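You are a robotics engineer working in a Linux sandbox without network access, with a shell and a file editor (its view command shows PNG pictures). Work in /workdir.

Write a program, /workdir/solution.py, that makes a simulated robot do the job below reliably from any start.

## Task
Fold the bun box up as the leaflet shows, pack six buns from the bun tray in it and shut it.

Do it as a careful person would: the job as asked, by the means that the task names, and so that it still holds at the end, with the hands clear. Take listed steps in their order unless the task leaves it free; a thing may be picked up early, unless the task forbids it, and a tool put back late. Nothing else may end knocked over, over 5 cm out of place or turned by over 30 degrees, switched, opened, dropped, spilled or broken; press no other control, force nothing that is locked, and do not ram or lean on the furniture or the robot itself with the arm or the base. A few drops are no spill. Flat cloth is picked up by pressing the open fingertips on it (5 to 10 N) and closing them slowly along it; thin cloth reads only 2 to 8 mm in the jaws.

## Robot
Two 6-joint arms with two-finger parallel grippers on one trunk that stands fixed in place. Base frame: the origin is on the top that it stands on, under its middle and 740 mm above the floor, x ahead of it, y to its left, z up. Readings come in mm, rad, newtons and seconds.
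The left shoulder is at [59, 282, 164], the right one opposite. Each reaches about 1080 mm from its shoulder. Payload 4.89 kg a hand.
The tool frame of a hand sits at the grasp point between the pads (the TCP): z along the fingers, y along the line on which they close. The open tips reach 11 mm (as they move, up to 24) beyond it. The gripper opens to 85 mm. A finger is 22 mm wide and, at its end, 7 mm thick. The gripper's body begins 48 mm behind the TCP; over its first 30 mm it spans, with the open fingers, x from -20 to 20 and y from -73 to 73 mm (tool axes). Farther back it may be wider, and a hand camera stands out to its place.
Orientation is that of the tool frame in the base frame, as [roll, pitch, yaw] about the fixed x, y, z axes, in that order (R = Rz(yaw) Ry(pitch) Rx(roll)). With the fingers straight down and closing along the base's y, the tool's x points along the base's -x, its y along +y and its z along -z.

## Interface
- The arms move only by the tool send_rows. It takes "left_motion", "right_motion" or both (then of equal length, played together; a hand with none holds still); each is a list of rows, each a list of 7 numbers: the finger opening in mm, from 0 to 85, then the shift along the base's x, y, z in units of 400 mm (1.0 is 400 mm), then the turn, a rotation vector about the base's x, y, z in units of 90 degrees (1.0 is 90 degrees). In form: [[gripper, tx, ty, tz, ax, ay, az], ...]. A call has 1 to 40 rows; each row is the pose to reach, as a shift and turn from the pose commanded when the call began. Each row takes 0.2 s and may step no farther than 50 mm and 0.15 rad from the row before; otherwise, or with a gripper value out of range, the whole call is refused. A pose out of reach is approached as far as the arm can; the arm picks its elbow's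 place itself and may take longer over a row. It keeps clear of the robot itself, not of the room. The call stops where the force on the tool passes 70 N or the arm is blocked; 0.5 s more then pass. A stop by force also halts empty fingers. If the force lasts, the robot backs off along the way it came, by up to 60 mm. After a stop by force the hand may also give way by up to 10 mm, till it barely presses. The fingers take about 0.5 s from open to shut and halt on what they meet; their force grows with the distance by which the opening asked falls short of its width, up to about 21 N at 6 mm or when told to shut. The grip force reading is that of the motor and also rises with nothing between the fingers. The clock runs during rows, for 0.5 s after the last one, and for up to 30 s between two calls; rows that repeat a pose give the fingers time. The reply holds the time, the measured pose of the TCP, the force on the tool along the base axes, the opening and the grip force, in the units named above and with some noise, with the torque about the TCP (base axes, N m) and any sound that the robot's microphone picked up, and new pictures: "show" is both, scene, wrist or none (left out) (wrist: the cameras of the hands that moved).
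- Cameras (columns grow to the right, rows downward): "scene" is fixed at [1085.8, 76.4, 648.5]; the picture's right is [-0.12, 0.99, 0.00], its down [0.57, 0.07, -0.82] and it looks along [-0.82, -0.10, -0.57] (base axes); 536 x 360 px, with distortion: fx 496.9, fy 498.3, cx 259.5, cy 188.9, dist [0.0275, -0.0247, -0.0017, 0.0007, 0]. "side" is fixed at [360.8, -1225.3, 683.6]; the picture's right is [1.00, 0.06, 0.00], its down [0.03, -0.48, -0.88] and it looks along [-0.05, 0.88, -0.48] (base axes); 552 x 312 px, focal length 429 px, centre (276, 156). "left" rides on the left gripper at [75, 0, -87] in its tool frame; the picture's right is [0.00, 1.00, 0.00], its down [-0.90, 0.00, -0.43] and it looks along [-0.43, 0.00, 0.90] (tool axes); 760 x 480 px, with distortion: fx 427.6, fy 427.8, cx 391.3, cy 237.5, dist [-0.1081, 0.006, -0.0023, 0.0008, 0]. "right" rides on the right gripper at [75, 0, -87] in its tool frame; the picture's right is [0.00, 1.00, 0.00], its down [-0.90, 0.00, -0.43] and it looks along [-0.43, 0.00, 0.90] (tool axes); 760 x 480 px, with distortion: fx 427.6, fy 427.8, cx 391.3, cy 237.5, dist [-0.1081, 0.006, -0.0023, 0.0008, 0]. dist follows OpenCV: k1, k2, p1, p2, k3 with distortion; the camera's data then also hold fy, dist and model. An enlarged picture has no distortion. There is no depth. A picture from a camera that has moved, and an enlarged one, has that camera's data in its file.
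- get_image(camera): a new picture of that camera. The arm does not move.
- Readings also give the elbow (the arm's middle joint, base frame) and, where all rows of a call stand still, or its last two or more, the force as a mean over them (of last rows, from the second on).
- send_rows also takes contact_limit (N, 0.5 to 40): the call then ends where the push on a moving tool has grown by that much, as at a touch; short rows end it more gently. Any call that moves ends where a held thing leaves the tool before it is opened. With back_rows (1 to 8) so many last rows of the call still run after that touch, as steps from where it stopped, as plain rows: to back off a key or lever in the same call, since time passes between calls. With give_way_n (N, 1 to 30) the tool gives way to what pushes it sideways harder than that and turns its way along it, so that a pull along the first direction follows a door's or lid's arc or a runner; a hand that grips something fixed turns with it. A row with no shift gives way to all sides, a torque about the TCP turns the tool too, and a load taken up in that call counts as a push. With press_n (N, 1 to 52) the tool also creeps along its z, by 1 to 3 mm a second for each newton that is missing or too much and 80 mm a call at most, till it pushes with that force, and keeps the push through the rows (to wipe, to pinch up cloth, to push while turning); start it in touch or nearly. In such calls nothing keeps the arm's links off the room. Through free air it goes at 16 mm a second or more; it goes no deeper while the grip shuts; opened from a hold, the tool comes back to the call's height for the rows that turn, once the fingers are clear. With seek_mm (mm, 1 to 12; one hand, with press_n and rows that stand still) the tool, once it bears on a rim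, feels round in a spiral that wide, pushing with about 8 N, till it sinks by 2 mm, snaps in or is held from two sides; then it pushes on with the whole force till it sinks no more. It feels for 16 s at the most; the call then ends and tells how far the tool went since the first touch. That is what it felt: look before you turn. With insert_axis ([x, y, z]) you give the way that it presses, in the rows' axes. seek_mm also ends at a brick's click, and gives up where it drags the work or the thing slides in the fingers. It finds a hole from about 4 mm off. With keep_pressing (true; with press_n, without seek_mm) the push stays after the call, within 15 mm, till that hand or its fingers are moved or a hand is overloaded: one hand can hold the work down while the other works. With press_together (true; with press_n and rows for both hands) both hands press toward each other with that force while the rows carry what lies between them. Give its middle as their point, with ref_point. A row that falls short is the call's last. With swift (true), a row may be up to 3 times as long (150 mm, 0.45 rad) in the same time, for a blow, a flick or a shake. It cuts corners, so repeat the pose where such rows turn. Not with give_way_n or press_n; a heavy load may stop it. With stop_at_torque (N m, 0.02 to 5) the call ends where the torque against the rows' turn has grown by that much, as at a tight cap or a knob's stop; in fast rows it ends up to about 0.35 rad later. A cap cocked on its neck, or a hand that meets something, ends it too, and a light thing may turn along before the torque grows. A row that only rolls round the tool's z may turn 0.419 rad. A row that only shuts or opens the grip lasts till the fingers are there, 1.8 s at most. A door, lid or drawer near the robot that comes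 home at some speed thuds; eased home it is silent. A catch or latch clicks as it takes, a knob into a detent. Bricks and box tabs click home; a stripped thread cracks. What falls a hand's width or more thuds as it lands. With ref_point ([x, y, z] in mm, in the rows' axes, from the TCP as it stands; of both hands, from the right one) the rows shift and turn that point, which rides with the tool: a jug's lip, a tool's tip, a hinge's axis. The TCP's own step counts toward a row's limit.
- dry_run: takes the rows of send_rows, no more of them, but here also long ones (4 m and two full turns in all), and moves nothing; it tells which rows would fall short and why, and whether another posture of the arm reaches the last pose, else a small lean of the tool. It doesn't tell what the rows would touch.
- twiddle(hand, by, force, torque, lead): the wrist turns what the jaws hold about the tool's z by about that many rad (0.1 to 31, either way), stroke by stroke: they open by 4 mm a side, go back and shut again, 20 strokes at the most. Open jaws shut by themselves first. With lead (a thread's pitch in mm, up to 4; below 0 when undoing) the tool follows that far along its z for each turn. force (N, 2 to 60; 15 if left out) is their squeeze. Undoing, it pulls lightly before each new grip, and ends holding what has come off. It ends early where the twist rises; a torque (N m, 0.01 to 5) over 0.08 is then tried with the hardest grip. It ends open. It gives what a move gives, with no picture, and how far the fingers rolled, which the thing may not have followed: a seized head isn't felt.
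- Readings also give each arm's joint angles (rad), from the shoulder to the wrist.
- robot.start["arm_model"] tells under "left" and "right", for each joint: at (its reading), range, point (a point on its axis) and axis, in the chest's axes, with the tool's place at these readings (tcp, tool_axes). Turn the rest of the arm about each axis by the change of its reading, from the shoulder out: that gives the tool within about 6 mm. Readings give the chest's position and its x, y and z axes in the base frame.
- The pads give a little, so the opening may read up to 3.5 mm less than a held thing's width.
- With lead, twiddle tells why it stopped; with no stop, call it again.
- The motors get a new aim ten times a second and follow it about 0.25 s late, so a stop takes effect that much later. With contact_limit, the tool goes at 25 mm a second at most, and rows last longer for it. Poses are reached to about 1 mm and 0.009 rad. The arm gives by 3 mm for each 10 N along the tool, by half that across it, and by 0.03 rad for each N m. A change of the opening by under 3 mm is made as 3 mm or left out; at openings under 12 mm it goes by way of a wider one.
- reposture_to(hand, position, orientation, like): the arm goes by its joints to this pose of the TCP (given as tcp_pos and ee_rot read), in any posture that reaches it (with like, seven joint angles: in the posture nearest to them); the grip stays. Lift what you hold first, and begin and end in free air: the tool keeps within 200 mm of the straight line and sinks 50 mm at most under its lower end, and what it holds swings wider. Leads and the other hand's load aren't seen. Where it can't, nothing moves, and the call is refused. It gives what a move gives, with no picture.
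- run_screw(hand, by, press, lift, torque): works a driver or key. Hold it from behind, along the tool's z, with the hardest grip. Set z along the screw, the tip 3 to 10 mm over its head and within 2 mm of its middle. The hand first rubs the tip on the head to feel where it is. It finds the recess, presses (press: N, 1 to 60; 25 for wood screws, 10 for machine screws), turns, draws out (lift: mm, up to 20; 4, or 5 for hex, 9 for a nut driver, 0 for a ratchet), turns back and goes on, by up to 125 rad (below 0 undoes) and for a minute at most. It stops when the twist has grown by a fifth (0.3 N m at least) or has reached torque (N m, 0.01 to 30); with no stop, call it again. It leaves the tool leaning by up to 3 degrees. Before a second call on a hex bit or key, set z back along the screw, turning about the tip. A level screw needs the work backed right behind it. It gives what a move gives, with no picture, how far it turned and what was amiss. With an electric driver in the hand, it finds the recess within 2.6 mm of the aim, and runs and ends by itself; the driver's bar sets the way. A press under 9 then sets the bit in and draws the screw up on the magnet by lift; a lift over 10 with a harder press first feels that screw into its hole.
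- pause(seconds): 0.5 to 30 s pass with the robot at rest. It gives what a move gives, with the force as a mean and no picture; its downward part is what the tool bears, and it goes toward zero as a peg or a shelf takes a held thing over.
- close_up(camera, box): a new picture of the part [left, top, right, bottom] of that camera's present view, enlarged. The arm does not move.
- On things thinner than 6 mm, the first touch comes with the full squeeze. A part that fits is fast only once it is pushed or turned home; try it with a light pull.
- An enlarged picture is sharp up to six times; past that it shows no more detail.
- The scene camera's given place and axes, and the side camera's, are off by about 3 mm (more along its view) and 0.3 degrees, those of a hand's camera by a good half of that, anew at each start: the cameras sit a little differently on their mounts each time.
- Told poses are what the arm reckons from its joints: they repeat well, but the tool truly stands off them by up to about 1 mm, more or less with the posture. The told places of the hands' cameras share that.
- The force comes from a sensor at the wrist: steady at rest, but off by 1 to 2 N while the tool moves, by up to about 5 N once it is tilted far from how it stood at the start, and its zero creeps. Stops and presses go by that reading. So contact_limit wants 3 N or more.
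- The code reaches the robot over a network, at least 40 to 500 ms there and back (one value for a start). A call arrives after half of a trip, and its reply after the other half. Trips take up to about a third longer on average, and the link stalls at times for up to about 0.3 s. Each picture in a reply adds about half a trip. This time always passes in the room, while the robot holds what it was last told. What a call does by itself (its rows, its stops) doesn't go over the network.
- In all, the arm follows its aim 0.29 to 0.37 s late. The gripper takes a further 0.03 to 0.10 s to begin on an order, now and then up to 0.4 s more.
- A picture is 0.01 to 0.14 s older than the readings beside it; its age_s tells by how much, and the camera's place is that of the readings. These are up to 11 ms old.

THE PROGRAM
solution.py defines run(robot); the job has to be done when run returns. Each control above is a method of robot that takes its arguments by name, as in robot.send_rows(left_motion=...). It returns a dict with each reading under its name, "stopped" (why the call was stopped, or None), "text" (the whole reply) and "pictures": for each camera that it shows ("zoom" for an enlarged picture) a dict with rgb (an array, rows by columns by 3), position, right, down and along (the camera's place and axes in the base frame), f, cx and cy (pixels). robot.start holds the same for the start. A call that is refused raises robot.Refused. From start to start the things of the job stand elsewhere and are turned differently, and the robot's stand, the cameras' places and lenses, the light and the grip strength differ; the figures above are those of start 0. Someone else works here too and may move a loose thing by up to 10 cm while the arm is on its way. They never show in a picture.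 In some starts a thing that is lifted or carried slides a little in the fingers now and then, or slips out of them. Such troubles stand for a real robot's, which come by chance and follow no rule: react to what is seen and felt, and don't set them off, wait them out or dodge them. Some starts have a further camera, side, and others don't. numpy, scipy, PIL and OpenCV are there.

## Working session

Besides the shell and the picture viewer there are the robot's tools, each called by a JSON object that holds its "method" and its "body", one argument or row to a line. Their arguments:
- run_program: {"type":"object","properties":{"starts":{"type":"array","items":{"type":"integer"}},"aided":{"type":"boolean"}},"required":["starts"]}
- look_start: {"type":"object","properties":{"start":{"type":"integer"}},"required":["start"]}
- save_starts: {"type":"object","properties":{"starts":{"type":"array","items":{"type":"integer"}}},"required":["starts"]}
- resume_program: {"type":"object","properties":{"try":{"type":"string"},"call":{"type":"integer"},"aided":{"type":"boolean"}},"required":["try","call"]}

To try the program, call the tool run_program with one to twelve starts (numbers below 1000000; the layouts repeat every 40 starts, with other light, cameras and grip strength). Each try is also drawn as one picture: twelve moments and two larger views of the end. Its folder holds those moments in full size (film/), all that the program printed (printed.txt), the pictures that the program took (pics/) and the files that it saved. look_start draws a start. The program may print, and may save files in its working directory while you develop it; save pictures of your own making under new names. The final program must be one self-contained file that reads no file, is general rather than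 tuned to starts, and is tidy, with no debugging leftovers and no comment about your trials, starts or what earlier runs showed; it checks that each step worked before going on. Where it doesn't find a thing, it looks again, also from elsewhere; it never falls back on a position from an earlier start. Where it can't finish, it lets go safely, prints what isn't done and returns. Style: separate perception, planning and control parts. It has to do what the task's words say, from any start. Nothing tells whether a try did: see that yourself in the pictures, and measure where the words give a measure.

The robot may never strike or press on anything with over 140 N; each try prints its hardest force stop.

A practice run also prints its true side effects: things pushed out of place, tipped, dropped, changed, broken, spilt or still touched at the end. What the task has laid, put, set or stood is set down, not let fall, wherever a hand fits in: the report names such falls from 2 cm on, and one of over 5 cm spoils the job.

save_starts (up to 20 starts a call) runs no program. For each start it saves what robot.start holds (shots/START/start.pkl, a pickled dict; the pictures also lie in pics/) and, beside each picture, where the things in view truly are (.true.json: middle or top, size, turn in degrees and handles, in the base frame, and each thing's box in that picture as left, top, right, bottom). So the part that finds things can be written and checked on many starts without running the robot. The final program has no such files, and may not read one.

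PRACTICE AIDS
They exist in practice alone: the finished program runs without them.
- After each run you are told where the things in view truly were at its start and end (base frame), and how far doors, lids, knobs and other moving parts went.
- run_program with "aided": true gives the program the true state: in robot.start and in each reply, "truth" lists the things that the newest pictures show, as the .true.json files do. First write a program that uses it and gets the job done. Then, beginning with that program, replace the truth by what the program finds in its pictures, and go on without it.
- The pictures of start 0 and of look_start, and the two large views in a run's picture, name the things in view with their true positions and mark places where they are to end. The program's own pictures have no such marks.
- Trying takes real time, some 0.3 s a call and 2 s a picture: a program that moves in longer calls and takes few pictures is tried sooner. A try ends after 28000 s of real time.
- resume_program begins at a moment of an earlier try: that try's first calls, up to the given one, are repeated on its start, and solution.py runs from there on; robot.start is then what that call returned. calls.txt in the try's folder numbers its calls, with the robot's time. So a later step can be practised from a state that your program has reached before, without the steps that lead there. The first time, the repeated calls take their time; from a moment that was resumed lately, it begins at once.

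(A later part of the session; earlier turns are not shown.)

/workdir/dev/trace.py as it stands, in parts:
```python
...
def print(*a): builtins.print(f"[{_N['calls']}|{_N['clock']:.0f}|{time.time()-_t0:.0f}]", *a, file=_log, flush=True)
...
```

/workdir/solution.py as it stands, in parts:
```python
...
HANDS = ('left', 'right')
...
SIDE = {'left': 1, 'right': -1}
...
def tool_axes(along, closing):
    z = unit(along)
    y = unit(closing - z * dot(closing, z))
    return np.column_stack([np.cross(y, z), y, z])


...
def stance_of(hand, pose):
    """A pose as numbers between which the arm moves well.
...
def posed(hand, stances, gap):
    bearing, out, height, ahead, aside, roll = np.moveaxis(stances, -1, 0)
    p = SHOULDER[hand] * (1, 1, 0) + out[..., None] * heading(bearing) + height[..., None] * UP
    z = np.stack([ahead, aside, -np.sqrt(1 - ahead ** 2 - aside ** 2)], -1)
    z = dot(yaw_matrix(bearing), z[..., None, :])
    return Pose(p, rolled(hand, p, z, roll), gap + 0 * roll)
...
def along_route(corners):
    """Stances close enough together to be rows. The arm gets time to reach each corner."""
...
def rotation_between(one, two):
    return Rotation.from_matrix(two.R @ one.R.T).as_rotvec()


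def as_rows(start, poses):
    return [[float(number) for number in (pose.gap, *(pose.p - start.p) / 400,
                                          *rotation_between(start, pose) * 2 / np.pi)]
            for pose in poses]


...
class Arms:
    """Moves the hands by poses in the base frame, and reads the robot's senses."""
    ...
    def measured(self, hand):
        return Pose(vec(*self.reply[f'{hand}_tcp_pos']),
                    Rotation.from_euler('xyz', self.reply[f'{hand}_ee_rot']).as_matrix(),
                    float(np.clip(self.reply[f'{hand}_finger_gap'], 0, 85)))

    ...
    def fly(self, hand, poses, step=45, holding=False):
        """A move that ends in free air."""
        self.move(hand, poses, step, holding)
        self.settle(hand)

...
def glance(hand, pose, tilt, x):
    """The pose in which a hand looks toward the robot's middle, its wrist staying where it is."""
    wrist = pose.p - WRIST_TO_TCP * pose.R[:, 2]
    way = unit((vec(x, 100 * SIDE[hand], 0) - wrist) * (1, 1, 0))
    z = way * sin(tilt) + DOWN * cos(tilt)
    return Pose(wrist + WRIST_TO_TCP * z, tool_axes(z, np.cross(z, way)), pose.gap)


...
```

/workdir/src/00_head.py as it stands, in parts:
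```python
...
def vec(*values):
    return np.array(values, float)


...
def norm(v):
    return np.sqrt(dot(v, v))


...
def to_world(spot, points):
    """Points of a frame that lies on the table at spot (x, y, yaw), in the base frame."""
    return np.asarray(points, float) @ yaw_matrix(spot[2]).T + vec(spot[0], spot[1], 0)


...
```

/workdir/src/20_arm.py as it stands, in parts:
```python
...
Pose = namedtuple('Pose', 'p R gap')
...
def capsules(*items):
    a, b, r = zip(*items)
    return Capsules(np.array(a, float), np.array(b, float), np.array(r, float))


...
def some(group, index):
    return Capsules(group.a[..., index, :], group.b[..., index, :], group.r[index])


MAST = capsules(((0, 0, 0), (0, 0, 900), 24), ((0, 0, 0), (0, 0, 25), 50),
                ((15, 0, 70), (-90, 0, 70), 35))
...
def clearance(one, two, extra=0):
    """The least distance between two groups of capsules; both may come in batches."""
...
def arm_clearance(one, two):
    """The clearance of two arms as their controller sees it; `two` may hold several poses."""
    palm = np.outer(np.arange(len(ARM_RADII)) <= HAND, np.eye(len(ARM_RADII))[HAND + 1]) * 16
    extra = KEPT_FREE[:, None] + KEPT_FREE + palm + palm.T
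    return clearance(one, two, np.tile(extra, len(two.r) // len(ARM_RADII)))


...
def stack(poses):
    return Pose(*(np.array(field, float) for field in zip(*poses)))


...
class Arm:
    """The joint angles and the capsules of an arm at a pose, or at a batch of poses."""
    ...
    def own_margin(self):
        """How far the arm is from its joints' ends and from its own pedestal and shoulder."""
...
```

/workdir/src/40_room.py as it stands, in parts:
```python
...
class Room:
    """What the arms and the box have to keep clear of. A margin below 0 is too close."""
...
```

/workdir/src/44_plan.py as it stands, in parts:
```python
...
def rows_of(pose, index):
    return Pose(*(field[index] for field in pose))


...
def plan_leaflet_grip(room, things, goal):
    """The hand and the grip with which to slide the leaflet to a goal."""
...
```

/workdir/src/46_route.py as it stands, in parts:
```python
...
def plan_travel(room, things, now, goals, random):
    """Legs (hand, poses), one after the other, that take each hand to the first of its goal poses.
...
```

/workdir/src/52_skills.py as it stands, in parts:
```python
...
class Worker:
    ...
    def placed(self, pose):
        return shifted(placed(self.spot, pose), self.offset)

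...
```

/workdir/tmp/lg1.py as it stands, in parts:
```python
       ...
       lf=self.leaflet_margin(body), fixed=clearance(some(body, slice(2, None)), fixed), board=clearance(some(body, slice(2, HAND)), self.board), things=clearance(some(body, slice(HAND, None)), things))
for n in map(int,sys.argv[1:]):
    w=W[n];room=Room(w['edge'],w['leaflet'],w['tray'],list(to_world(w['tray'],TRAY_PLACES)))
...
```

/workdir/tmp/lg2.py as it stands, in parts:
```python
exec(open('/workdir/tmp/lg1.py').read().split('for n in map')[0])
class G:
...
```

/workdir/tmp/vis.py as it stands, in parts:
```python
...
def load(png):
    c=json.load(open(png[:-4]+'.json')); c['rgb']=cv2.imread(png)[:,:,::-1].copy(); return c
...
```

```bash
cd /workdir && grep -n -m3 -A14 "out of reach" runs/053_start0/calls.txt | cut -c1-300 | head -20; ls runs/053_start0 runs/053_start0/film | head -60; grep -m2 "out of reach" runs/053_start0/log.txt | cut -c1-600
```

```text
runs/053_start0:
calls.txt
film
film.png
log.txt
look001.pkl
look002.pkl
look003.pkl
look004.pkl
look005.pkl
look006.pkl
look007.pkl
look008.pkl
look009.pkl
look010.pkl
look011.pkl
look012.pkl
look013.pkl
look014.pkl
look015.pkl
look016.pkl
look017.pkl
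look018.pkl
pics
printed.txt
solution.py

runs/053_start0/film:
00_0s.png
01_25s.png
02_50s.png
03_74s.png
04_100s.png
05_130s.png
06_157s.png
07_195s.png
08_233s.png
09_279s.png
10_329s.png
11_371s.png
[19|42|55]    slide_leaflet/travel r 23 [-267.8  211.1  347.1] F [0.2, 0.9, -0.1] O [0.6, 0.5, -0.2] g 65.9 0.0  right hand out of reach, approached as far as the arm can: row 13 (row 13: the arm would meet the robot's body; short by 12.0 mm and 0.035 rad)
[19|42|55] Trying again: the right hand: out of reach.
```

View /workdir/runs/053_start0/film.png

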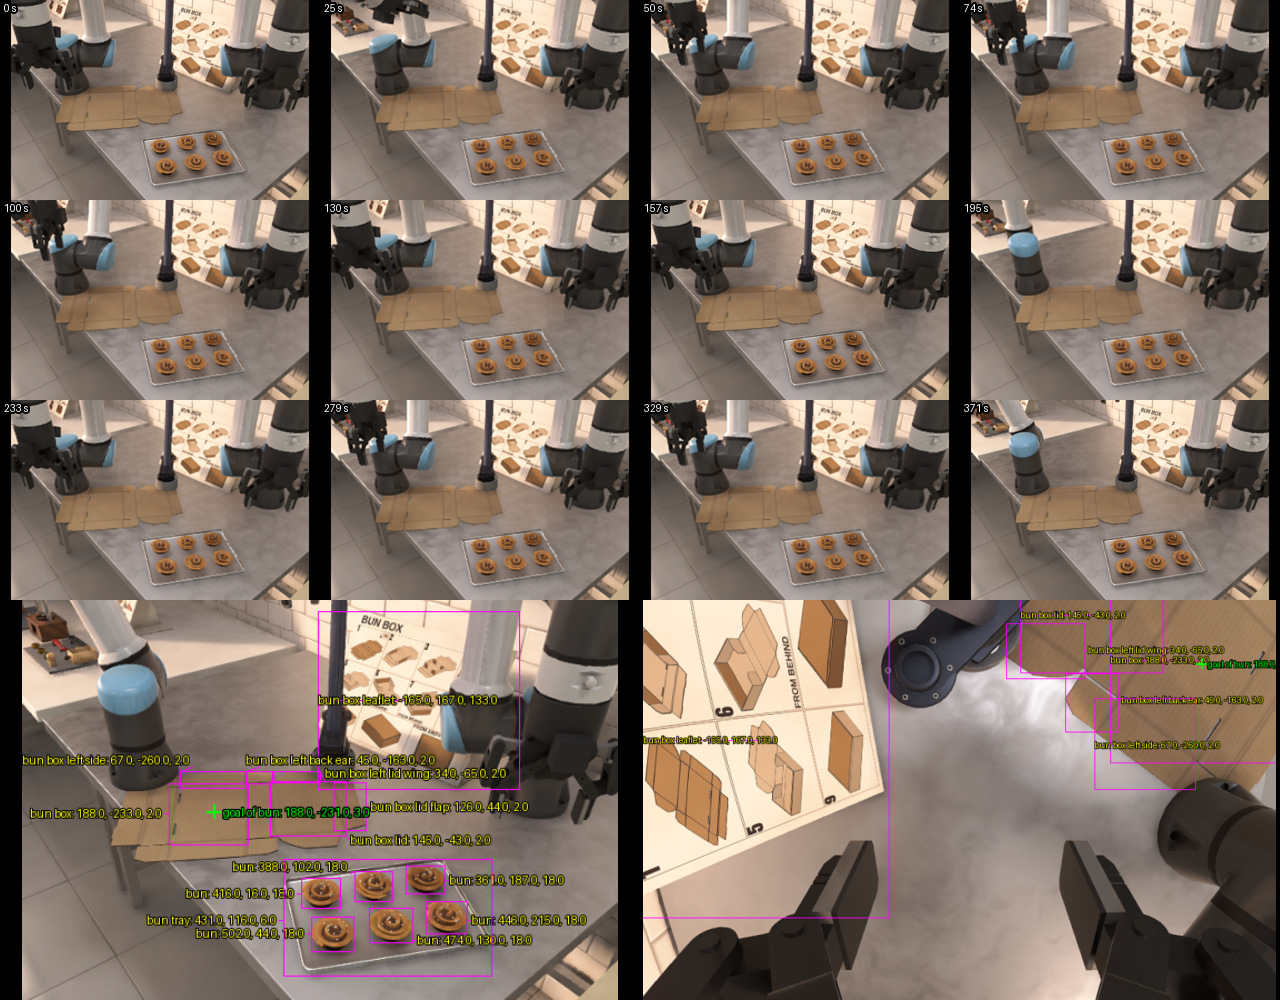

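```bash
cd /workdir && python3 -c "
import pickle,numpy as np
W=pickle.load(open('tmp/worlds.pkl','rb'))
for n in (0,5,12,9,18,13): print(n,{k:np.round(v).tolist() for k,v in W[n].items() if not isinstance(v,dict)})"; sed -n 18,22p runs/053_start0/calls.txt | cut -c1-400; cat tmp/P.py; grep -h "out of reach," runs/053_start*/log.txt | cut -c1-60,130-330 | awk '{$1="";print}' | sort | uniq | head -40
```

```text
0 {'box': [188.0, -233.0, 13.0], 'tray': [430.0, 114.0, 18.0], 'leaflet': [-87.0, 93.0, 46.0], 'edge': [309.0, -309.0, 45.0]}
5 {'box': [143.0, -253.0, 41.0], 'tray': [334.0, 94.0, 164.0], 'leaflet': [-197.0, 139.0, 40.0], 'edge': [272.0, -272.0, 45.0]}
12 {'box': [109.0, -226.0, 38.0], 'tray': [346.0, 134.0, 108.0], 'leaflet': [-178.0, 112.0, 46.0], 'edge': [311.0, -306.0, 46.0]}
9 {'box': [84.0, -156.0, 51.0], 'tray': [390.0, 98.0, 156.0], 'leaflet': [-232.0, 180.0, 50.0], 'edge': [299.0, -305.0, 44.0]}
18 {'box': [207.0, -122.0, 128.0], 'tray': [350.0, 250.0, 18.0], 'leaflet': [-101.0, -26.0, 80.0], 'edge': [531.0, -0.0, 90.0]}
13 {'box': [89.0, -204.0, 61.0], 'tray': [406.0, 70.0, 110.0], 'leaflet': [-199.0, -22.0, 42.0], 'edge': [306.0, -306.0, 45.0]}
18 38.6 s send_rows
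19 42.2 s send_rows
20 43.8 s send_rows
21 49.6 s send_rows
22 53.4 s send_rows
import sys,pickle,glob,time,json
sys.path.insert(0,'/workdir/tmp')
def src(*fs):
    for f in fs: exec(compile(open(f).read(),f,'exec'),globals())
src(*[f for f in sorted(glob.glob('/workdir/src/*.py')) if f[13]<'5'])
np.set_printoptions(precision=1,suppress=True,linewidth=200)
from lay import layout
def pose_of(r,h): return Pose(vec(*r[h+'_tcp_pos']),Rotation.from_euler('xyz',r[h+'_ee_rot']).as_matrix(),max(0,r[h+'_finger_gap']))
def views_of(r,cams=('left','right','scene'),arms=None):
    A={h:Arm(h,pose_of(arms or r,h)).body for h in HANDS};V=[]
    for c,p in r['pictures'].items():
        if c not in cams: continue
        B=join(MAST,*PEDESTAL.values(),*[some(A[h],np.r_[:WRIST,HAND+3:13]) if h==c else A[h] for h in HANDS])
        v=View(p,B,1.5 if c in HANDS else 4);v.rgb=p['rgb'];v.name=c
        K=np.diag([*v.focal,1]);K[:2,2]=v.centre
        if p.get('dist') is not None: v.rgb=cv2.undistort(p['rgb'],K,vec(*p['dist']))
        V.append(v)
    return V
def surveys():
    for d in sorted(glob.glob('/workdir/runs/*/survey.pkl')):
        n=int(d.split('start')[1].split('/')[0]);D=pickle.load(open(d,'rb'))
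        yield n,D
def overlay(v,spot,folds):
    im=v.rgb[:,:,::-1].copy()
    l,i,at,n=silhouette(v,spot,folds,np.zeros(6))
    if len(at):
        o,f=edge_offsets(v,at,n,4)
        for p,k in zip(at,f): cv2.circle(im,tuple(np.int32(p*8)),8,(0,255,0) if k else (0,0,255),-1,shift=3)
    return im
 go_to_rest/travel r 25 [-195.9 497.7 337.6 reach, approached as far as the arm can: row 1 (row 1: the arm would meet the robot's body; short by 24.0 mm and 0.105 rad)
 slide_leaflet/travel r 18 [-183.8 366.7 26ut of reach, approached as far as the arm can: row 10 (row 10: the arm would meet the robot's body; short by 20.0 mm and 0.017 rad)
 slide_leaflet/travel r 21 [-84.8 418.2 252.5 reach, approached as far as the arm can: row 10 (row 10: the arm would meet the robot's body; short by 12.0 mm and 0.035 rad)
 slide_leaflet/travel r 22 [-112.9 393.8 289.reach, approached as far as the arm can: row 17 (row 17: the arm would meet the robot's body; short by 4.0 mm and 0.035 rad)
 slide_leaflet/travel r 22 [-145.2 483. 26ut of reach, approached as far as the arm can: row 14 (row 14: the arm would meet the robot's body; short by 26.0 mm and 0.052 rad)
 slide_leaflet/travel r 22 [-99.9 446.9 282.2] reach, approached as far as the arm can: row 16 (row 16: the arm would meet the robot's body; short by 9.0 mm and 0.07 rad)
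 slide_leaflet/travel r 23 [-157. 421. 27 of reach, approached as far as the arm can: row 15 (row 15: the arm would meet the robot's body; short by 17.0 mm and 0.035 rad)
 slide_leaflet/travel r 23 [-266.9 209.5 3 of reach, approached as far as the arm can: row 13 (row 13: the arm would meet the robot's body; short by 14.0 mm and 0.035 rad)
 slide_leaflet/travel r 23 [-267.2 209.9 3 of reach, approached as far as the arm can: row 13 (row 13: the arm would meet the robot's body; short by 14.0 mm and 0.035 rad)
 slide_leaflet/travel r 23 [-267.2 210.4 34 of reach, approached as far as the arm can: row 13 (row 13: the arm would meet the robot's body; short by 14.0 mm and 0.035 rad)
 slide_leaflet/travel r 23 [-267.4 211.9 3t of reach, approached as far as the arm can: row 13 (row 13: the arm would meet the robot's body; short by 12.0 mm and 0.035 rad)
 slide_leaflet/travel r 23 [-267.6 212. 3 of reach, approached as far as the arm can: row 13 (row 13: the arm would meet the robot's body; short by 12.0 mm and 0.035 rad)
 slide_leaflet/travel r 23 [-267.7 209.9 34t of reach, approached as far as the arm can: row 13 (row 13: the arm would meet the robot's body; short by 14.0 mm and 0.035 rad)
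 slide_leaflet/travel r 23 [-267.8 211.1 347.f reach, approached as far as the arm can: row 13 (row 13: the arm would meet the robot's body; short by 12.0 mm and 0.035 rad)
 slide_leaflet/travel r 23 [-267.9 210.3 346. reach, approached as far as the arm can: row 13 (row 13: the arm would meet the robot's body; short by 14.0 mm and 0.035 rad)
 slide_leaflet/travel r 23 [-267.9 210.7 34t of reach, approached as far as the arm can: row 13 (row 13: the arm would meet the robot's body; short by 12.0 mm and 0.035 rad)
 slide_leaflet/travel r 23 [-268. 211.2 3t of reach, approached as far as the arm can: row 13 (row 13: the arm would meet the robot's body; short by 12.0 mm and 0.035 rad)
 slide_leaflet/travel r 23 [-325.9 301.4 347. reach, approached as far as the arm can: row 17 (row 17: the arm would meet the robot's body; short by 33.0 mm and 0.087 rad)
 slide_leaflet/travel r 23 [-325.9 302.4 34t of reach, approached as far as the arm can: row 17 (row 17: the arm would meet the robot's body; short by 32.0 mm and 0.087 rad)
 slide_leaflet/travel r 23 [-326. 303.2 34of reach, approached as far as the arm can: row 17 (row 17: the arm would meet the robot's body; short by 32.0 mm and 0.087 rad)
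 slide_leaflet/travel r 24 [-161.4 394.6 311.reach, approached as far as the arm can: row 16 (row 16: the arm would meet the robot's body; short by 18.0 mm and 0.122 rad)
 slide_leaflet/travel r 24 [-322.4 299.4 34 of reach, approached as far as the arm can: row 17 (row 17: the arm would meet the robot's body; short by 36.0 mm and 0.087 rad)
 slide_leaflet/travel r 25 [-154. 450.5 306.of reach, approached as far as the arm can: row 14 (row 14: the arm would meet the robot's body; short by 8.0 mm and 0.052 rad)
 slide_leaflet/travel r 25 [-167.7 366.4 30ut of reach, approached as far as the arm can: row 24 (row 24: the arm would meet the robot's body; short by 3.0 mm and 0.017 rad)
 slide_leaflet/travel r 27 [-160.4 360.1 33t of reach, approached as far as the arm can: row 19 (row 19: the arm would meet the robot's body; short by 17.0 mm and 0.017 rad)
 slide_leaflet/travel r 28 [-196.1 502.1 33 of reach, approached as far as the arm can: row 18 (row 18: the arm would meet the robot's body; short by 18.0 mm and 0.07 rad)
 slide_leaflet/travel r 29 [-181.6 407.3 335.f reach, approached as far as the arm can: row 18 (row 18: the arm would meet the robot's body; short by 22.0 mm and 0.105 rad)
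 slide_leaflet/travel r 37 [-59.6 313.4 309.2] each, approached as far as the arm can: row 35 (row 35: the arm would meet the robot's body; short by 21.0 mm and 0.122 rad)
 take_bun/ease_down l 13 [216. 285.8 45.5 reach, approached as far as the arm can: row 8 (row 8: the arm would meet the robot's body; short by 3.0 mm and 0.0 rad)
```

```bash
cd /workdir && cat > tmp/f1.py <<'E'
exec(open('/workdir/tmp/lg1.py').read().split('for n in map')[0])
import re
def nums(t): return np.array([float(x) for x in re.findall(r'-?\d+\.?\d*(?:e-?\d+)?',t)])
for n in (0,5,12):
    L=open(f'/workdir/runs/053_start{n}/log.txt').read().split('\n')
    S=eval([l for l in L if 'STATE' in l][0].split('STATE ')[1]); rng=np.random.default_rng(0)
    rest={h:Pose(np.array(p),np.array(R),g) for h,(p,R,g) in S['rest'].items()}
    k=0
    for l in L:
        if 'LGRIP' in l:
            v=nums(l.split('LGRIP')[1]);leaf,goal=v[7:10],v[10:13]
        if 'out of reach,' in l and 'slide_leaflet' in l:
            k+=1
            if k>3: break
            room=Room(vec(*S['room'][0]),leaf,vec(*S['room'][2]),[vec(*b) for b in S['room'][3]],vec(*S['room'][1]))
            things=room.things(room.board)
            hand,grip=plan_leaflet_grip(room,things,goal)
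            legs=plan_travel(room,room.things(),rest,{hand:placed(leaf,grip.poses),'left':stack([rest['left']])},rng)
            poses=stack([p for h,ps in legs if h=='right' for p in ps])
            at=to_world(vec(*S['spot']),nums(l.split('travel r')[1])[1:4])
            i=norm(poses.p-at).argmin()
            print(n,'at',at,'off',norm(poses.p-at).min().round(),l[l.index('short by'):][:40])
            for j in (i-1,i,i+1):
                if j>=len(poses.gap): continue
                p=rows_of(poses,j);a=Arm('right',p)
                print('   ',p.p,p.R[:,2]*100,'swing %.0f lean %.0f bend %.0f roll %.0f'%(a.swing,a.lean,a.bend,a.roll),'mast',np.array([clearance(some(a.body,[c]),MAST) for c in range(2,9)]),'left',arm_clearance(a.body,Arm('left',rest['left']).body).round())
E
python3 tmp/f1.py
```

```text
0 at [-121.  -87.  347.] off 13.0 short by 12.0 mm and 0.035 rad)
    [-109. -108.  348.] [ 13.   7. -99.] swing 102 lean -22 bend 108 roll 121 mast [504. 128. 122. 123. 109. 118.  41.] left 250.0
    [-127.  -76.  348.] [ 19.  10. -98.] swing 106 lean -16 bend 105 roll 121 mast [463.  93.  87. 135. 113. 114.  50.] left 228.0
    [-145.  -43.  348.] [ 26.  13. -96.] swing 110 lean -10 bend 101 roll 121 mast [422.  67.  61. 155. 125. 116.  76.] left 211.0
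0 at [-121.  -88.  347.] off 13.0 short by 14.0 mm and 0.035 rad)
    [-109. -108.  348.] [ 13.   7. -99.] swing 102 lean -22 bend 108 roll 121 mast [504. 128. 122. 123. 109. 118.  41.] left 250.0
    [-127.  -76.  348.] [ 19.  10. -98.] swing 106 lean -16 bend 105 roll 121 mast [463.  93.  87. 135. 113. 114.  50.] left 228.0
    [-145.  -43.  348.] [ 26.  13. -96.] swing 110 lean -10 bend 101 roll 121 mast [422.  67.  61. 155. 125. 116.  76.] left 211.0
0 at [-198.  -12.  347.] off 6.0 short by 33.0 mm and 0.087 rad)
    [-173.  -50.  348.] [ 28.  15. -95.] swing 115 lean -8 bend 100 roll 115 mast [407.  78.  72. 190. 159. 148. 106.] left 233.0
    [-194.  -17.  348.] [ 35.  18. -92.] swing 118 lean -2 bend 95 roll 115 mast [364.  79.  73. 211. 181. 163. 142.] left 225.0
    [-215.   16.  348.] [ 42.  22. -88.] swing 120 lean 4 bend 90 roll 115 mast [323.  94.  90. 228. 209. 185. 181.] left 213.0
5 at [-107.  -57.  309.] off 1.0 short by 21.0 mm and 0.122 rad)
    [-99. -79. 307.] [ 12.  35. -93.] swing 102 lean -27 bend 124 roll 21 mast [539. 165. 159. 143. 107.  85. 135.] left 273.0
    [-107.  -58.  309.] [ 15.  36. -92.] swing 104 lean -23 bend 121 roll 27 mast [511. 139. 133. 139. 102.  79. 120.] left 253.0
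    [-114.  -37.  311.] [ 18.  37. -91.] swing 105 lean -19 bend 119 roll 32 mast [483. 116. 110. 138. 100.  78. 104.] left 234.0
5 at [-225.   17.  282.] off 5.0 short by 9.0 mm and 0.07 rad)
    [-216.    1.  276.] [  4.  27. -96.] swing 112 lean -5 bend 111 roll -4 mast [387.  59.  53. 168. 160. 152. 174.] left 244.0
    [-223.   13.  281.] [  4.  26. -97.] swing 112 lean -3 bend 108 roll 2 mast [372.  49.  43. 168. 165. 159. 167.] left 229.0
    [-230.   26.  285.] [  4.  24. -97.] swing 112 lean -1 bend 105 roll 9 mast [356.  42.  36. 169. 171. 168. 159.] left 214.0
5 at [-268.  -15.  306.] off 9.0 short by 8.0 mm and 0.052 rad)
    [-264.  -24.  305.] [-15.  11. -98.] swing 111 lean -5 bend 104 roll 29 mast [384.  51.  45. 166. 168. 193. 161.] left 225.0
    [-271.   -7.  308.] [-14.  11. -98.] swing 112 lean -2 bend 101 roll 34 mast [364.  42.  36. 169. 175. 203. 155.] left 208.0
    [-278.   10.  311.] [-13.  10. -99.] swing 112 lean 0 bend 97 roll 40 mast [344.  38.  32. 170. 183. 213. 152.] left 192.0
12 at [-226.   13.  290.] off 4.0 short by 4.0 mm and 0.035 rad)
    [-222.    6.  287.] [  3.  24. -97.] swing 112 lean -4 bend 107 roll 13 mast [377.  50.  44. 167. 164. 160. 152.] left 249.0
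    [-228.   17.  291.] [  3.  22. -97.] swing 112 lean -2 bend 104 roll 19 mast [364.  43.  37. 167. 168. 168. 144.] left 237.0
    [-234.   27.  295.] [  3.  21. -98.] swing 112 lean -0 bend 101 roll 26 mast [350.  38.  32. 167. 174. 177. 138.] left 226.0
12 at [-265.  -16.  311.] off 1.0 short by 18.0 mm and 0.122 rad)
    [-258.  -30.  308.] [-14.  11. -98.] swing 111 lean -6 bend 104 roll 36 mast [390.  53.  47. 165. 167. 191. 151.] left 247.0
    [-264.  -15.  311.] [-13.  10. -99.] swing 112 lean -3 bend 101 roll 42 mast [372.  44.  38. 167. 172. 199. 144.] left 234.0
    [-270.    1.  315.] [-11.   9. -99.] swing 112 lean -1 bend 98 roll 48 mast [354.  38.  32. 168. 178. 208. 141.] left 221.0
12 at [-288.  -19.  335.] off 3.0 short by 22.0 mm and 0.105 rad)
    [-284.  -34.  334.] [ -1.  17. -99.] swing 119 lean -3 bend 98 roll 53 mast [371.  87.  81. 218. 225. 235. 167.] left 266.0
    [-289.  -16.  336.] [ -0.  15. -99.] swing 118 lean -0 bend 94 roll 58 mast [352.  80.  74. 214. 227. 241. 165.] left 251.0
    [-294.    3.  337.] [ -0.  14. -99.] swing 118 lean 2 bend 91 roll 64 mast [333.  75.  70. 210. 230. 248. 167.] left 237.0
```

```bash
cd /workdir && ls runs/053_start0/pics | tail -5; python3 - <<'E'
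import cv2,numpy as np
a=cv2.imread('start0/pics/000_side.png'); b=cv2.imread('runs/053_start0/film/11_371s.png')
print(a.shape,b.shape)
cv2.imwrite('tmp/v.png',cv2.resize(a,None,fx=2,fy=2,interpolation=cv2.INTER_CUBIC))
E
```

```text
159_left.png
160_right.json
160_right.png
161_scene.json
161_scene.png
(312, 552, 3) (400, 640, 3)
```

View /workdir/tmp/v.png

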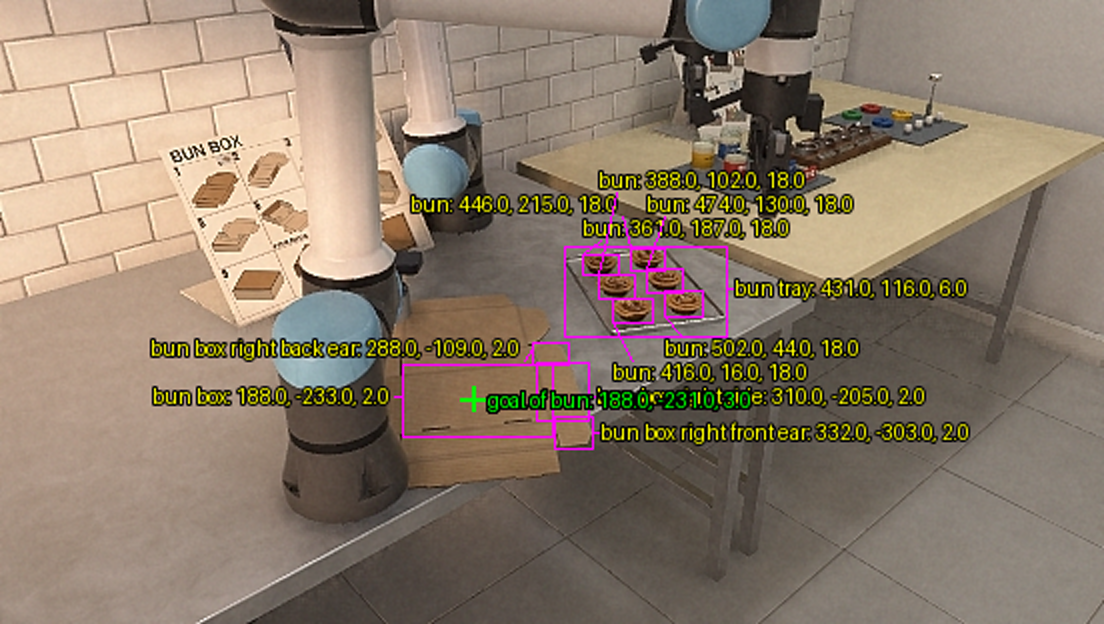

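```bash
cd /workdir && cat tmp/mont.py; ls runs/053_start0/pics | head -30 | tr '\n' ' '; python3 - <<'E'
import cv2,numpy as np,glob
fs=sorted(glob.glob('runs/053_start0/pics/*.png'))
sel=[f for f in fs if 'scene' not in f][4:6]+[f for f in sorted(glob.glob('runs/053_start18/pics/*.png')) if 'scene' not in f][4:6]
print(sel)
ims=[cv2.resize(cv2.imread(f),(640,404)) for f in sel]
cv2.imwrite('tmp/v.png',np.vstack([np.hstack(ims[:2]),np.hstack(ims[2:4])]))
E
```

```text
import sys, cv2, numpy as np
def mont(files, out, cols=3, scale=1.0, labels=None):
    ims=[]
    for i,f in enumerate(files):
        im=cv2.imread(f) if isinstance(f,str) else f.copy()
        if scale!=1: im=cv2.resize(im,None,fx=scale,fy=scale,interpolation=cv2.INTER_AREA if scale<1 else cv2.INTER_CUBIC)
        cv2.putText(im,str(labels[i] if labels else i),(4,16),0,0.55,(0,255,255),2)
        ims.append(im)
    H=max(i.shape[0] for i in ims);W=max(i.shape[1] for i in ims)
    rows=(len(ims)+cols-1)//cols
    M=np.zeros((rows*H,cols*W,3),np.uint8)
    for k,im in enumerate(ims):
        M[k//cols*H:k//cols*H+im.shape[0],k%cols*W:k%cols*W+im.shape[1]]=im
    cv2.imwrite(out,M)
if __name__=='__main__':
    fs=sys.argv[4:]
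    mont(fs,sys.argv[1],int(sys.argv[2]),float(sys.argv[3]),[f.split('/')[-1][:-4] for f in fs])
000_left.json 000_left.png 000_right.json 000_right.png 000_scene.json 000_scene.png 000_side.json 000_side.png 001_left.json 001_left.png 002_right.json 002_right.png 005_left.json 005_left.png 007_right.json 007_right.png 010_left.json 010_left.png 012_right.json 012_right.png 013_scene.json 013_scene.png 017_left.json 017_left.png 018_right.json 018_right.png 019_scene.json 019_scene.png 029_left.json 029_left.png ['runs/053_start0/pics/002_right.png', 'runs/053_start0/pics/005_left.png', 'runs/053_start18/pics/002_right.png', 'runs/053_start18/pics/006_left.png']
```

View /workdir/tmp/v.png

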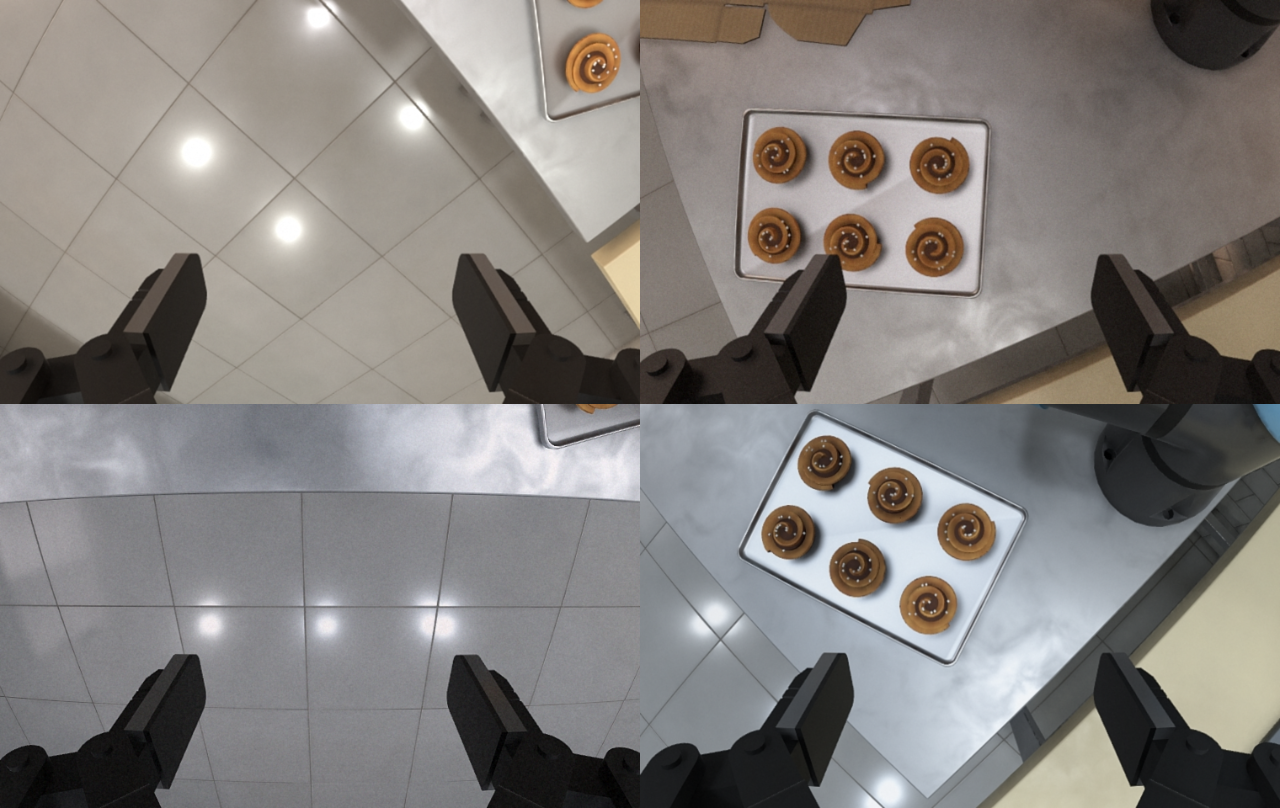

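```bash
cd /workdir && cat > dev/e40.py <<'E'
def run(robot):
    arms = Arms(robot); rng = np.random.default_rng(1); out = []
    def go(hand, st):
        arms.fly(hand, [Pose(*p) for p in zip(*posed(hand, along_route([stance_of(hand, arms.aim[hand]), vec(*st)]), 85))])
    def probes(hand, n, lo, hi):
        for _ in range(n):
            a = stance_of(hand, arms.aim[hand])
            b = vec(rng.uniform(lo, hi) * -SIDE[hand], rng.uniform(300, 680), rng.uniform(30, 400), *rng.uniform(-.5, .5, 2) * (rng.random() < .7), rng.uniform(-150, 150))
            via = np.r_[a[0], b[1:]]
            S = np.vstack([np.linspace(a, via, 7)[1:], np.linspace(via, b, 35)[1:]])
            poses = [Pose(*p) for p in zip(*posed(hand, S, 40))]
            if max(norm(rotation_between(arms.aim[hand], p)) for p in poses) > 3: continue
            try: t = robot.dry_run(**{f'{hand}_motion': as_rows(arms.aim[hand], poses)})['text']
            except robot.Refused as e: continue
            out.append((hand, S, t, {h: tuple(arms.measured(h)) for h in HANDS}))
    w = Pose(vec(330, -60, 420), tool_axes(vec(-1, 0.1, 0.2), Y), 85)
    for t in (58, 90, 115):
        p = glance('right', arms.aim['right'], t, 0) if t == 58 else glance('right', rest, t, 0)
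        if t == 58: rest = arms.aim['right']
        try: arms.fly('right', [p])
        except Trouble: pass
        robot.get_image(camera='right')
    arms.fly('right', [glance('right', rest, 58, 0), rest])
    go('left', (30, 450, 300, 0, 0, 0))
    go('right', (20, 450, 300, 0, 0, 0))
    probes('right', 200, 90, 110)
    go('right', (20, 300, 330, 0, 0, 0)); go('right', (165, 300, 330, 0, 0, 0)); go('right', (165, 420, 330, 0, 0, 0))
    probes('right', 400, 85, 100)
    pickle.dump(out, open('probes.pkl', 'wb'))
E
./mkd && cat dev/e40.py >> solution.py
```

```text
(no output)
```

{"method": "run_program", "body": {
  "starts": [0]
}}

```text
start 0: the program ran to its end; ended at 212 s after 508 calls; force stops 0; side effects: none; picture: runs/054_start0/film.png
truly, at the start (base frame, mm): bun box middle [188.0, -233.0, 2.0], turned 13.0 degrees; bun middle [361.0, 187.0, 18.0], turned -74.0 degrees; bun box inside top [188.0, -231.0, 3.0], turned 13.0 degrees; bun middle [502.0, 44.0, 18.0], turned 85.0 degrees; bun middle [416.0, 16.0, 18.0], turned 18.0 degrees; bun middle [474.0, 130.0, 18.0], turned -141.0 degrees; bun middle [446.0, 215.0, 18.0], turned -7.0 degrees; bun middle [388.0, 102.0, 18.0], turned 152.0 degrees; bun tray middle [431.0, 116.0, 6.0], turned 18.0 degrees; bun box right front ear middle [332.0, -303.0, 2.0], turned to -0.0 degrees (shut 90.0, open 0.0); bun box right side middle [310.0, -205.0, 2.0], turned to 0.0 degrees (shut 90.0, open 0.0); bun box right back ear middle [288.0, -109.0, 2.0], turned to 0.0 degrees (shut 90.0, open 0.0)
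truly, at the end (base frame, mm): bun box middle [188.0, -233.0, 2.0], turned 13.0 degrees; bun middle [361.0, 187.0, 18.0], turned -74.0 degrees; bun box inside top [188.0, -231.0, 3.0], turned 13.0 degrees; bun middle [502.0, 44.0, 18.0], turned 85.0 degrees; bun middle [416.0, 16.0, 18.0], turned 18.0 degrees; bun middle [474.0, 130.0, 18.0], turned -141.0 degrees; bun middle [446.0, 215.0, 18.0], turned -7.0 degrees; bun middle [388.0, 102.0, 18.0], turned 152.0 degrees; wheat starter jar middle [594.0, 742.0, 49.0], turned 45.0 degrees; rye starter jar middle [661.0, 675.0, 49.0], turned 45.0 degrees; barley starter jar middle [665.0, 813.0, 49.0], turned 45.0 degrees; wheat name plate middle [714.0, 622.0, 28.0], turned 45.0 degrees; parts board middle [700.0, 707.0, 10.0], turned 45.0 degrees; spelt starter jar middle [732.0, 746.0, 49.0], turned 45.0 degrees; spelt name plate middle [753.0, 583.0, 28.0], turned 45.0 degrees; barley name plate middle [785.0, 693.0, 28.0], turned 45.0 degrees
truly, parts that move: bun box right front ear turns from 90 (shut) to 0 (open) degrees: -0 at the start, -0 to -0 on the way, -0 at the end; bun box right side turns from 90 (shut) to 0 (open) degrees: 0 at the start, 0 to 0 on the way, 0 at the end; bun box right back ear turns from 90 (shut) to 0 (open) degrees: 0 at the start, 0 to 0 on the way, 0 at the end; bun box wall top turns from 90 (shut) to 0 (open) degrees: -0 at the start, -0 to -0 on the way, -0 at the end; bun box front wall turns from 90 (shut) to 0 (open) degrees: -0 at the start, -0 to -0 on the way, -0 at the end; bun box inner wall turns from 90 (shut) to 0 (open) degrees: -0 at the start, -0 to -0 on the way, -0 at the end
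```

```bash
cd /workdir && ls runs/054_start0/pics; python3 tmp/mont.py tmp/v.png 3 0.6 $(ls runs/054_start0/pics/*right.png | tail -3); cat > tmp/f2.py <<'E'
exec(open('/workdir/tmp/lg1.py').read().split('for n in map')[0])
import re
D=pickle.load(open('/workdir/runs/054_start0/probes.pkl','rb'));print(len(D));print(D[0][2][:300])
free=[];bad=[];why=Counter()
for hand,S,t,now in D:
    m=re.search(r'\(row (\d+): ([^;)]*)',t)
    k=int(m[1])-1 if m else len(S)
    if m: why[m[2]]+=1
    free+=list(S[6:k])
    if m and 'body' in m[2] and k>7: bad.append(S[k])
print(why,len(free),len(bad))
pickle.dump((np.array(free),np.array(bad)),open('/workdir/tmp/fb.pkl','wb'))
for name,S in (('free',free),('bad',bad)):
    a=Arm('right',posed('right',np.array(S),40))
    c=np.array([clearance(some(a.body,[k]),some(MAST,[0])) for k in range(1,9)]).T
    print(name,np.percentile(c.min(1),(0,1,10,50,90,100)))
    if name=='free': print('min per capsule',c.min(0))
    else:
        for i in range(0,len(S),max(1,len(S)//25)): print(posed('right',S[i],40).p,'wrist',a.body.b[i,5],'first',a.body.b[i,3],c[i],a.own_margin()[i].round())
E
python3 tmp/f2.py
```

```text
000_left.json
000_left.png
000_right.json
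000_right.png
000_scene.json
000_scene.png
000_side.json
000_side.png
002_right.json
002_right.png
004_right.json
004_right.png
009_right.json
009_right.png
494
right hand would fall short: row 37, 38, 39, 40 (row 37: the arm would meet the robot's body; short by 18.0 mm and 0.035 rad; no clear posture reaches the last pose from here)
Counter({"the arm would meet the robot's body": 364, 'the arm would meet the other arm': 56, 'joint 3 at its end (1 is at the shoulder': 1}) 11142 363
free [-65. -30.  48. 160. 231. 322.]
min per capsule [ 59.  47.   6. -63. -65. -61. -37. -44.]
bad [-64. -59. -30.  43.  93. 118.]
[49. 89. 40.] wrist [ 59.  28. 274.] first [ 158. -105.  251.] [202. 195. 123.  17. -17.   1.  20.  61.] 87.0
[ 32. 132.  89.] wrist [ 17. 145. 331.] first [133.  25. 335.] [194. 188.  61. -23. -40.  77.  82.  40.] 79.0
[-28. -37. 139.] wrist [ -36. -153.  352.] first [  83. -259.  304.] [331. 450. 206. 172.  92.  43.  14.  69.] 30.0
[ 69. -10. 118.] wrist [ 75. -44. 358.] first [ 159. -187.  346.] [296. 346. 179.  83.  22.  14.  28. -44.] 74.0
[-25.  49. 384.] wrist [-21. -47. 606.] first [  98. -157.  567.] [332. 451. 119.  69. -14. -41. -17.  22.] 78.0
[-129.   -9.  335.] wrist [-168.   -1.  574.] first [-16. -71. 580.] [380. 378.   6.   0.  99.  87.  86.  41.] 58.0
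[-157.  -31.  334.] wrist [-101.  -50.  569.] first [  39. -140.  559.] [361. 452.  79.  70.  48.  47.  88. 131.] 66.0
[-215.  -81.  199.] wrist [-285.  -33.  426.] first [-124.  -57.  457.] [381. 315.  70.  64. 205. 196. 185. 159.] 43.0
[-296.  -51.  390.] wrist [-296.  -51.  632.] first [-131.  -74.  632.] [410. 345.  85.  79. 219. 237. 249. 299.] 41.0
[-259.   35.  321.] wrist [-377.   36.  532.] first [-214.   25.  561.] [326. 239. 103. 143. 257. 263. 243. 206.] 38.0
[-191. -118.  248.] wrist [-157.  -14.  464.] first [ -9. -77. 505.] [377. 377.  11.   5.  92.  92. 132. 144.] 59.0
[-122.   -9.   73.] wrist [-251.   -7.  278.] first [-91. -47. 302.] [303. 236.  36.  30. 170. 130.  99. 156.] 48.0
[-207.  -92.  233.] wrist [-287.  -29.  452.] first [-127.  -51.  491.] [383. 318.  70.  65. 205. 194. 191. 133.] 43.0
[-289.  118.  157.] wrist [-350.  126.  391.] first [-187.   95.  406.] [258. 169.  62. 138. 234. 282. 271. 238.] 44.0
[ -38. -133.  166.] wrist [-61. -62. 396.] first [  69. -163.  425.] [347. 440. 110.  88.  23.  22.  56.  90.] 72.0
[-64. -75.  34.] wrist [-173.  -46.  248.] first [ -20. -107.  273.] [312. 266.  43.  37. 114.  74.  55.  57.] 56.0
[-346.  -60.  250.] wrist [-293.  -21.  483.] first [-129.  -49.  488.] [381. 315.  71.  66. 205. 227. 279. 318.] 43.0
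[-343.   88.  166.] wrist [-343.   88.  408.] first [-179.   58.  408.] [282. 197.  68. 116. 224. 290. 286. 318.] 41.0
[-154.   42.  305.] wrist [-124.  -41.  531.] first [  20. -116.  495.] [369. 419.  52.  46.  66.  67.  83.  66.] 62.0
[-437.  -25.  187.] wrist [-344.   42.  400.] first [-179.   18.  407.] [309. 225.  83. 108. 228. 278. 343. 364.] 41.0
[-229. -113.  242.] wrist [-125.  -47.  451.] first [  20. -125.  474.] [369. 423.  61.  55.  69.  63. 169.  92.] 62.0
[-314.  -14.  269.] wrist [-314.  -14.  511.] first [-149.  -38.  511.] [374. 304.  83.  81. 217. 250. 252. 221.] 41.0
[-194.    7.  372.] wrist [-176.   -7.  613.] first [-23. -73. 606.] [382. 379.  11.   5. 108. 111. 136. 183.] 57.0
[-247.   32.   95.] wrist [-226.  -32.  328.] first [-67. -76. 300.] [319. 259.  35.  29. 158. 163. 191. 114.] 50.0
[-98. -69. 130.] wrist [ -6. -57. 353.] first [ 106. -180.  366.] [325. 403. 143.  87.  -7.  -7.  37.  77.] 76.0
[-399.  -61.  392.] wrist [-341.  -31.  626.] first [-175.  -45.  623.] [381. 304. 106. 109. 242. 275. 321. 296.] 38.0
```

View /workdir/tmp/v.png

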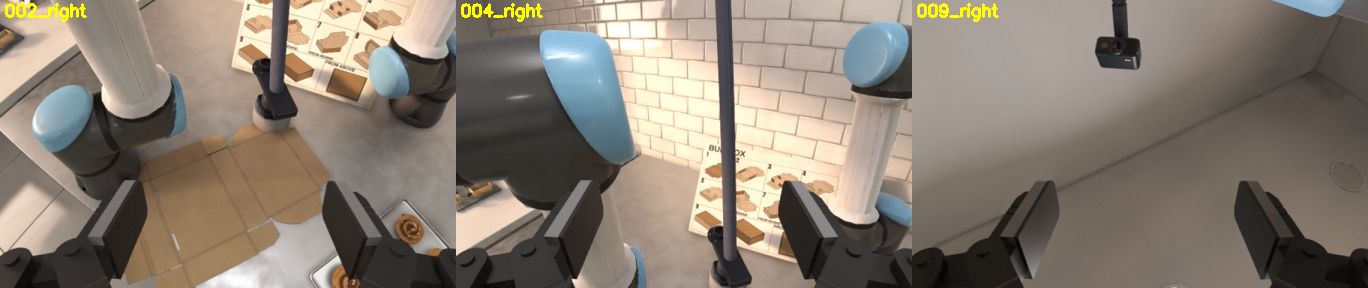

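```bash
cd /workdir && cat > tmp/f3.py <<'E'
exec(open('/workdir/tmp/lg1.py').read().split('for n in map')[0])
free,bad=pickle.load(open('/workdir/tmp/fb.pkl','rb'))
F,B=(Arm('right',posed('right',S,40)) for S in (free,bad))
import matplotlib
E
cat > tmp/f3.py <<'E'
exec(open('/workdir/tmp/lg1.py').read().split('for n in map')[0])
free,bad=pickle.load(open('/workdir/tmp/fb.pkl','rb'))
F,B=(Arm('right',posed('right',S,40)) for S in (free,bad))
res=[]
for x in range(-140,21,10):
  for y in (-20,-10,0,10,20):
    col=capsules(((x,y,0),(x,y,900),0))
    cf=np.array([clearance(some(F.body,[k]),col) for k in range(2,13)]).T
    cb=np.array([clearance(some(B.body,[k]),col) for k in range(2,13)]).T
    r=np.percentile(cf,0.05,axis=0)
    m=(cb-r).min(1)
    res.append((np.percentile(m,80),np.percentile(m,50),x,y,r))
for r in sorted(res,key=lambda r:r[0])[:6]: print(r)
# picture: top view of free capsule points at several heights
im=np.full((3*400,3*400,3),255,np.uint8)
for gi,ks in enumerate(([3],[4,5],[6,7,8])):
  for hi,(lo,up) in enumerate(((60,250),(250,450),(450,700))):
    for k in ks:
      for t in np.linspace(0,1,14 if k==3 else 4):
        P=F.body.a[:,k]*t+F.body.b[:,k]*(1-t)
        for p in P[(P[:,2]>lo)&(P[:,2]<up)&(abs(P[:,0]+60)<190)&(abs(P[:,1])<190)]:
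            cv2.circle(im,(int(hi*400+200+p[0]+60),int(gi*400+200-p[1])),1,(0,120,0),-1)
    cv2.circle(im,(hi*400+260,gi*400+200),4,(0,0,255),-1);cv2.rectangle(im,(hi*400,gi*400),(hi*400+399,gi*400+399),0)
cv2.imwrite('/workdir/tmp/v.png',cv2.resize(im,None,fx=.7,fy=.7,interpolation=cv2.INTER_AREA))
E
python3 tmp/f3.py
```

```text
(np.float32(35.676994), np.float32(14.826416), -60, 0, array([110.,  27.,  11., -10.,  12.,  18.,   2.,   3.,  13.,  20.,  21.], dtype=float32))
(np.float32(36.123928), np.float32(15.644728), -60, -10, array([103.,  20.,   9., -11.,   5.,  10.,   5.,   5.,   4.,  19.,  13.], dtype=float32))
(np.float32(36.344822), np.float32(15.948816), -70, 0, array([113.,  19.,  16.,  -1.,   8.,  15.,  -1.,   0.,   9.,  11.,  18.], dtype=float32))
(np.float32(36.406788), np.float32(14.558128), -70, -10, array([104.,  15.,  10.,  -2.,   3.,   8.,  -1.,   1.,   2.,  13.,  12.], dtype=float32))
(np.float32(36.988754), np.float32(16.757784), -50, 0, array([106.,  31.,   3., -18.,   7.,  20.,   4.,  13.,  15.,  26.,  22.], dtype=float32))
(np.float32(37.128254), np.float32(17.070797), -60, 10, array([118.,  33.,  11.,  -9.,  14.,  25.,  -4.,   6.,  16.,  22.,  29.], dtype=float32))
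```

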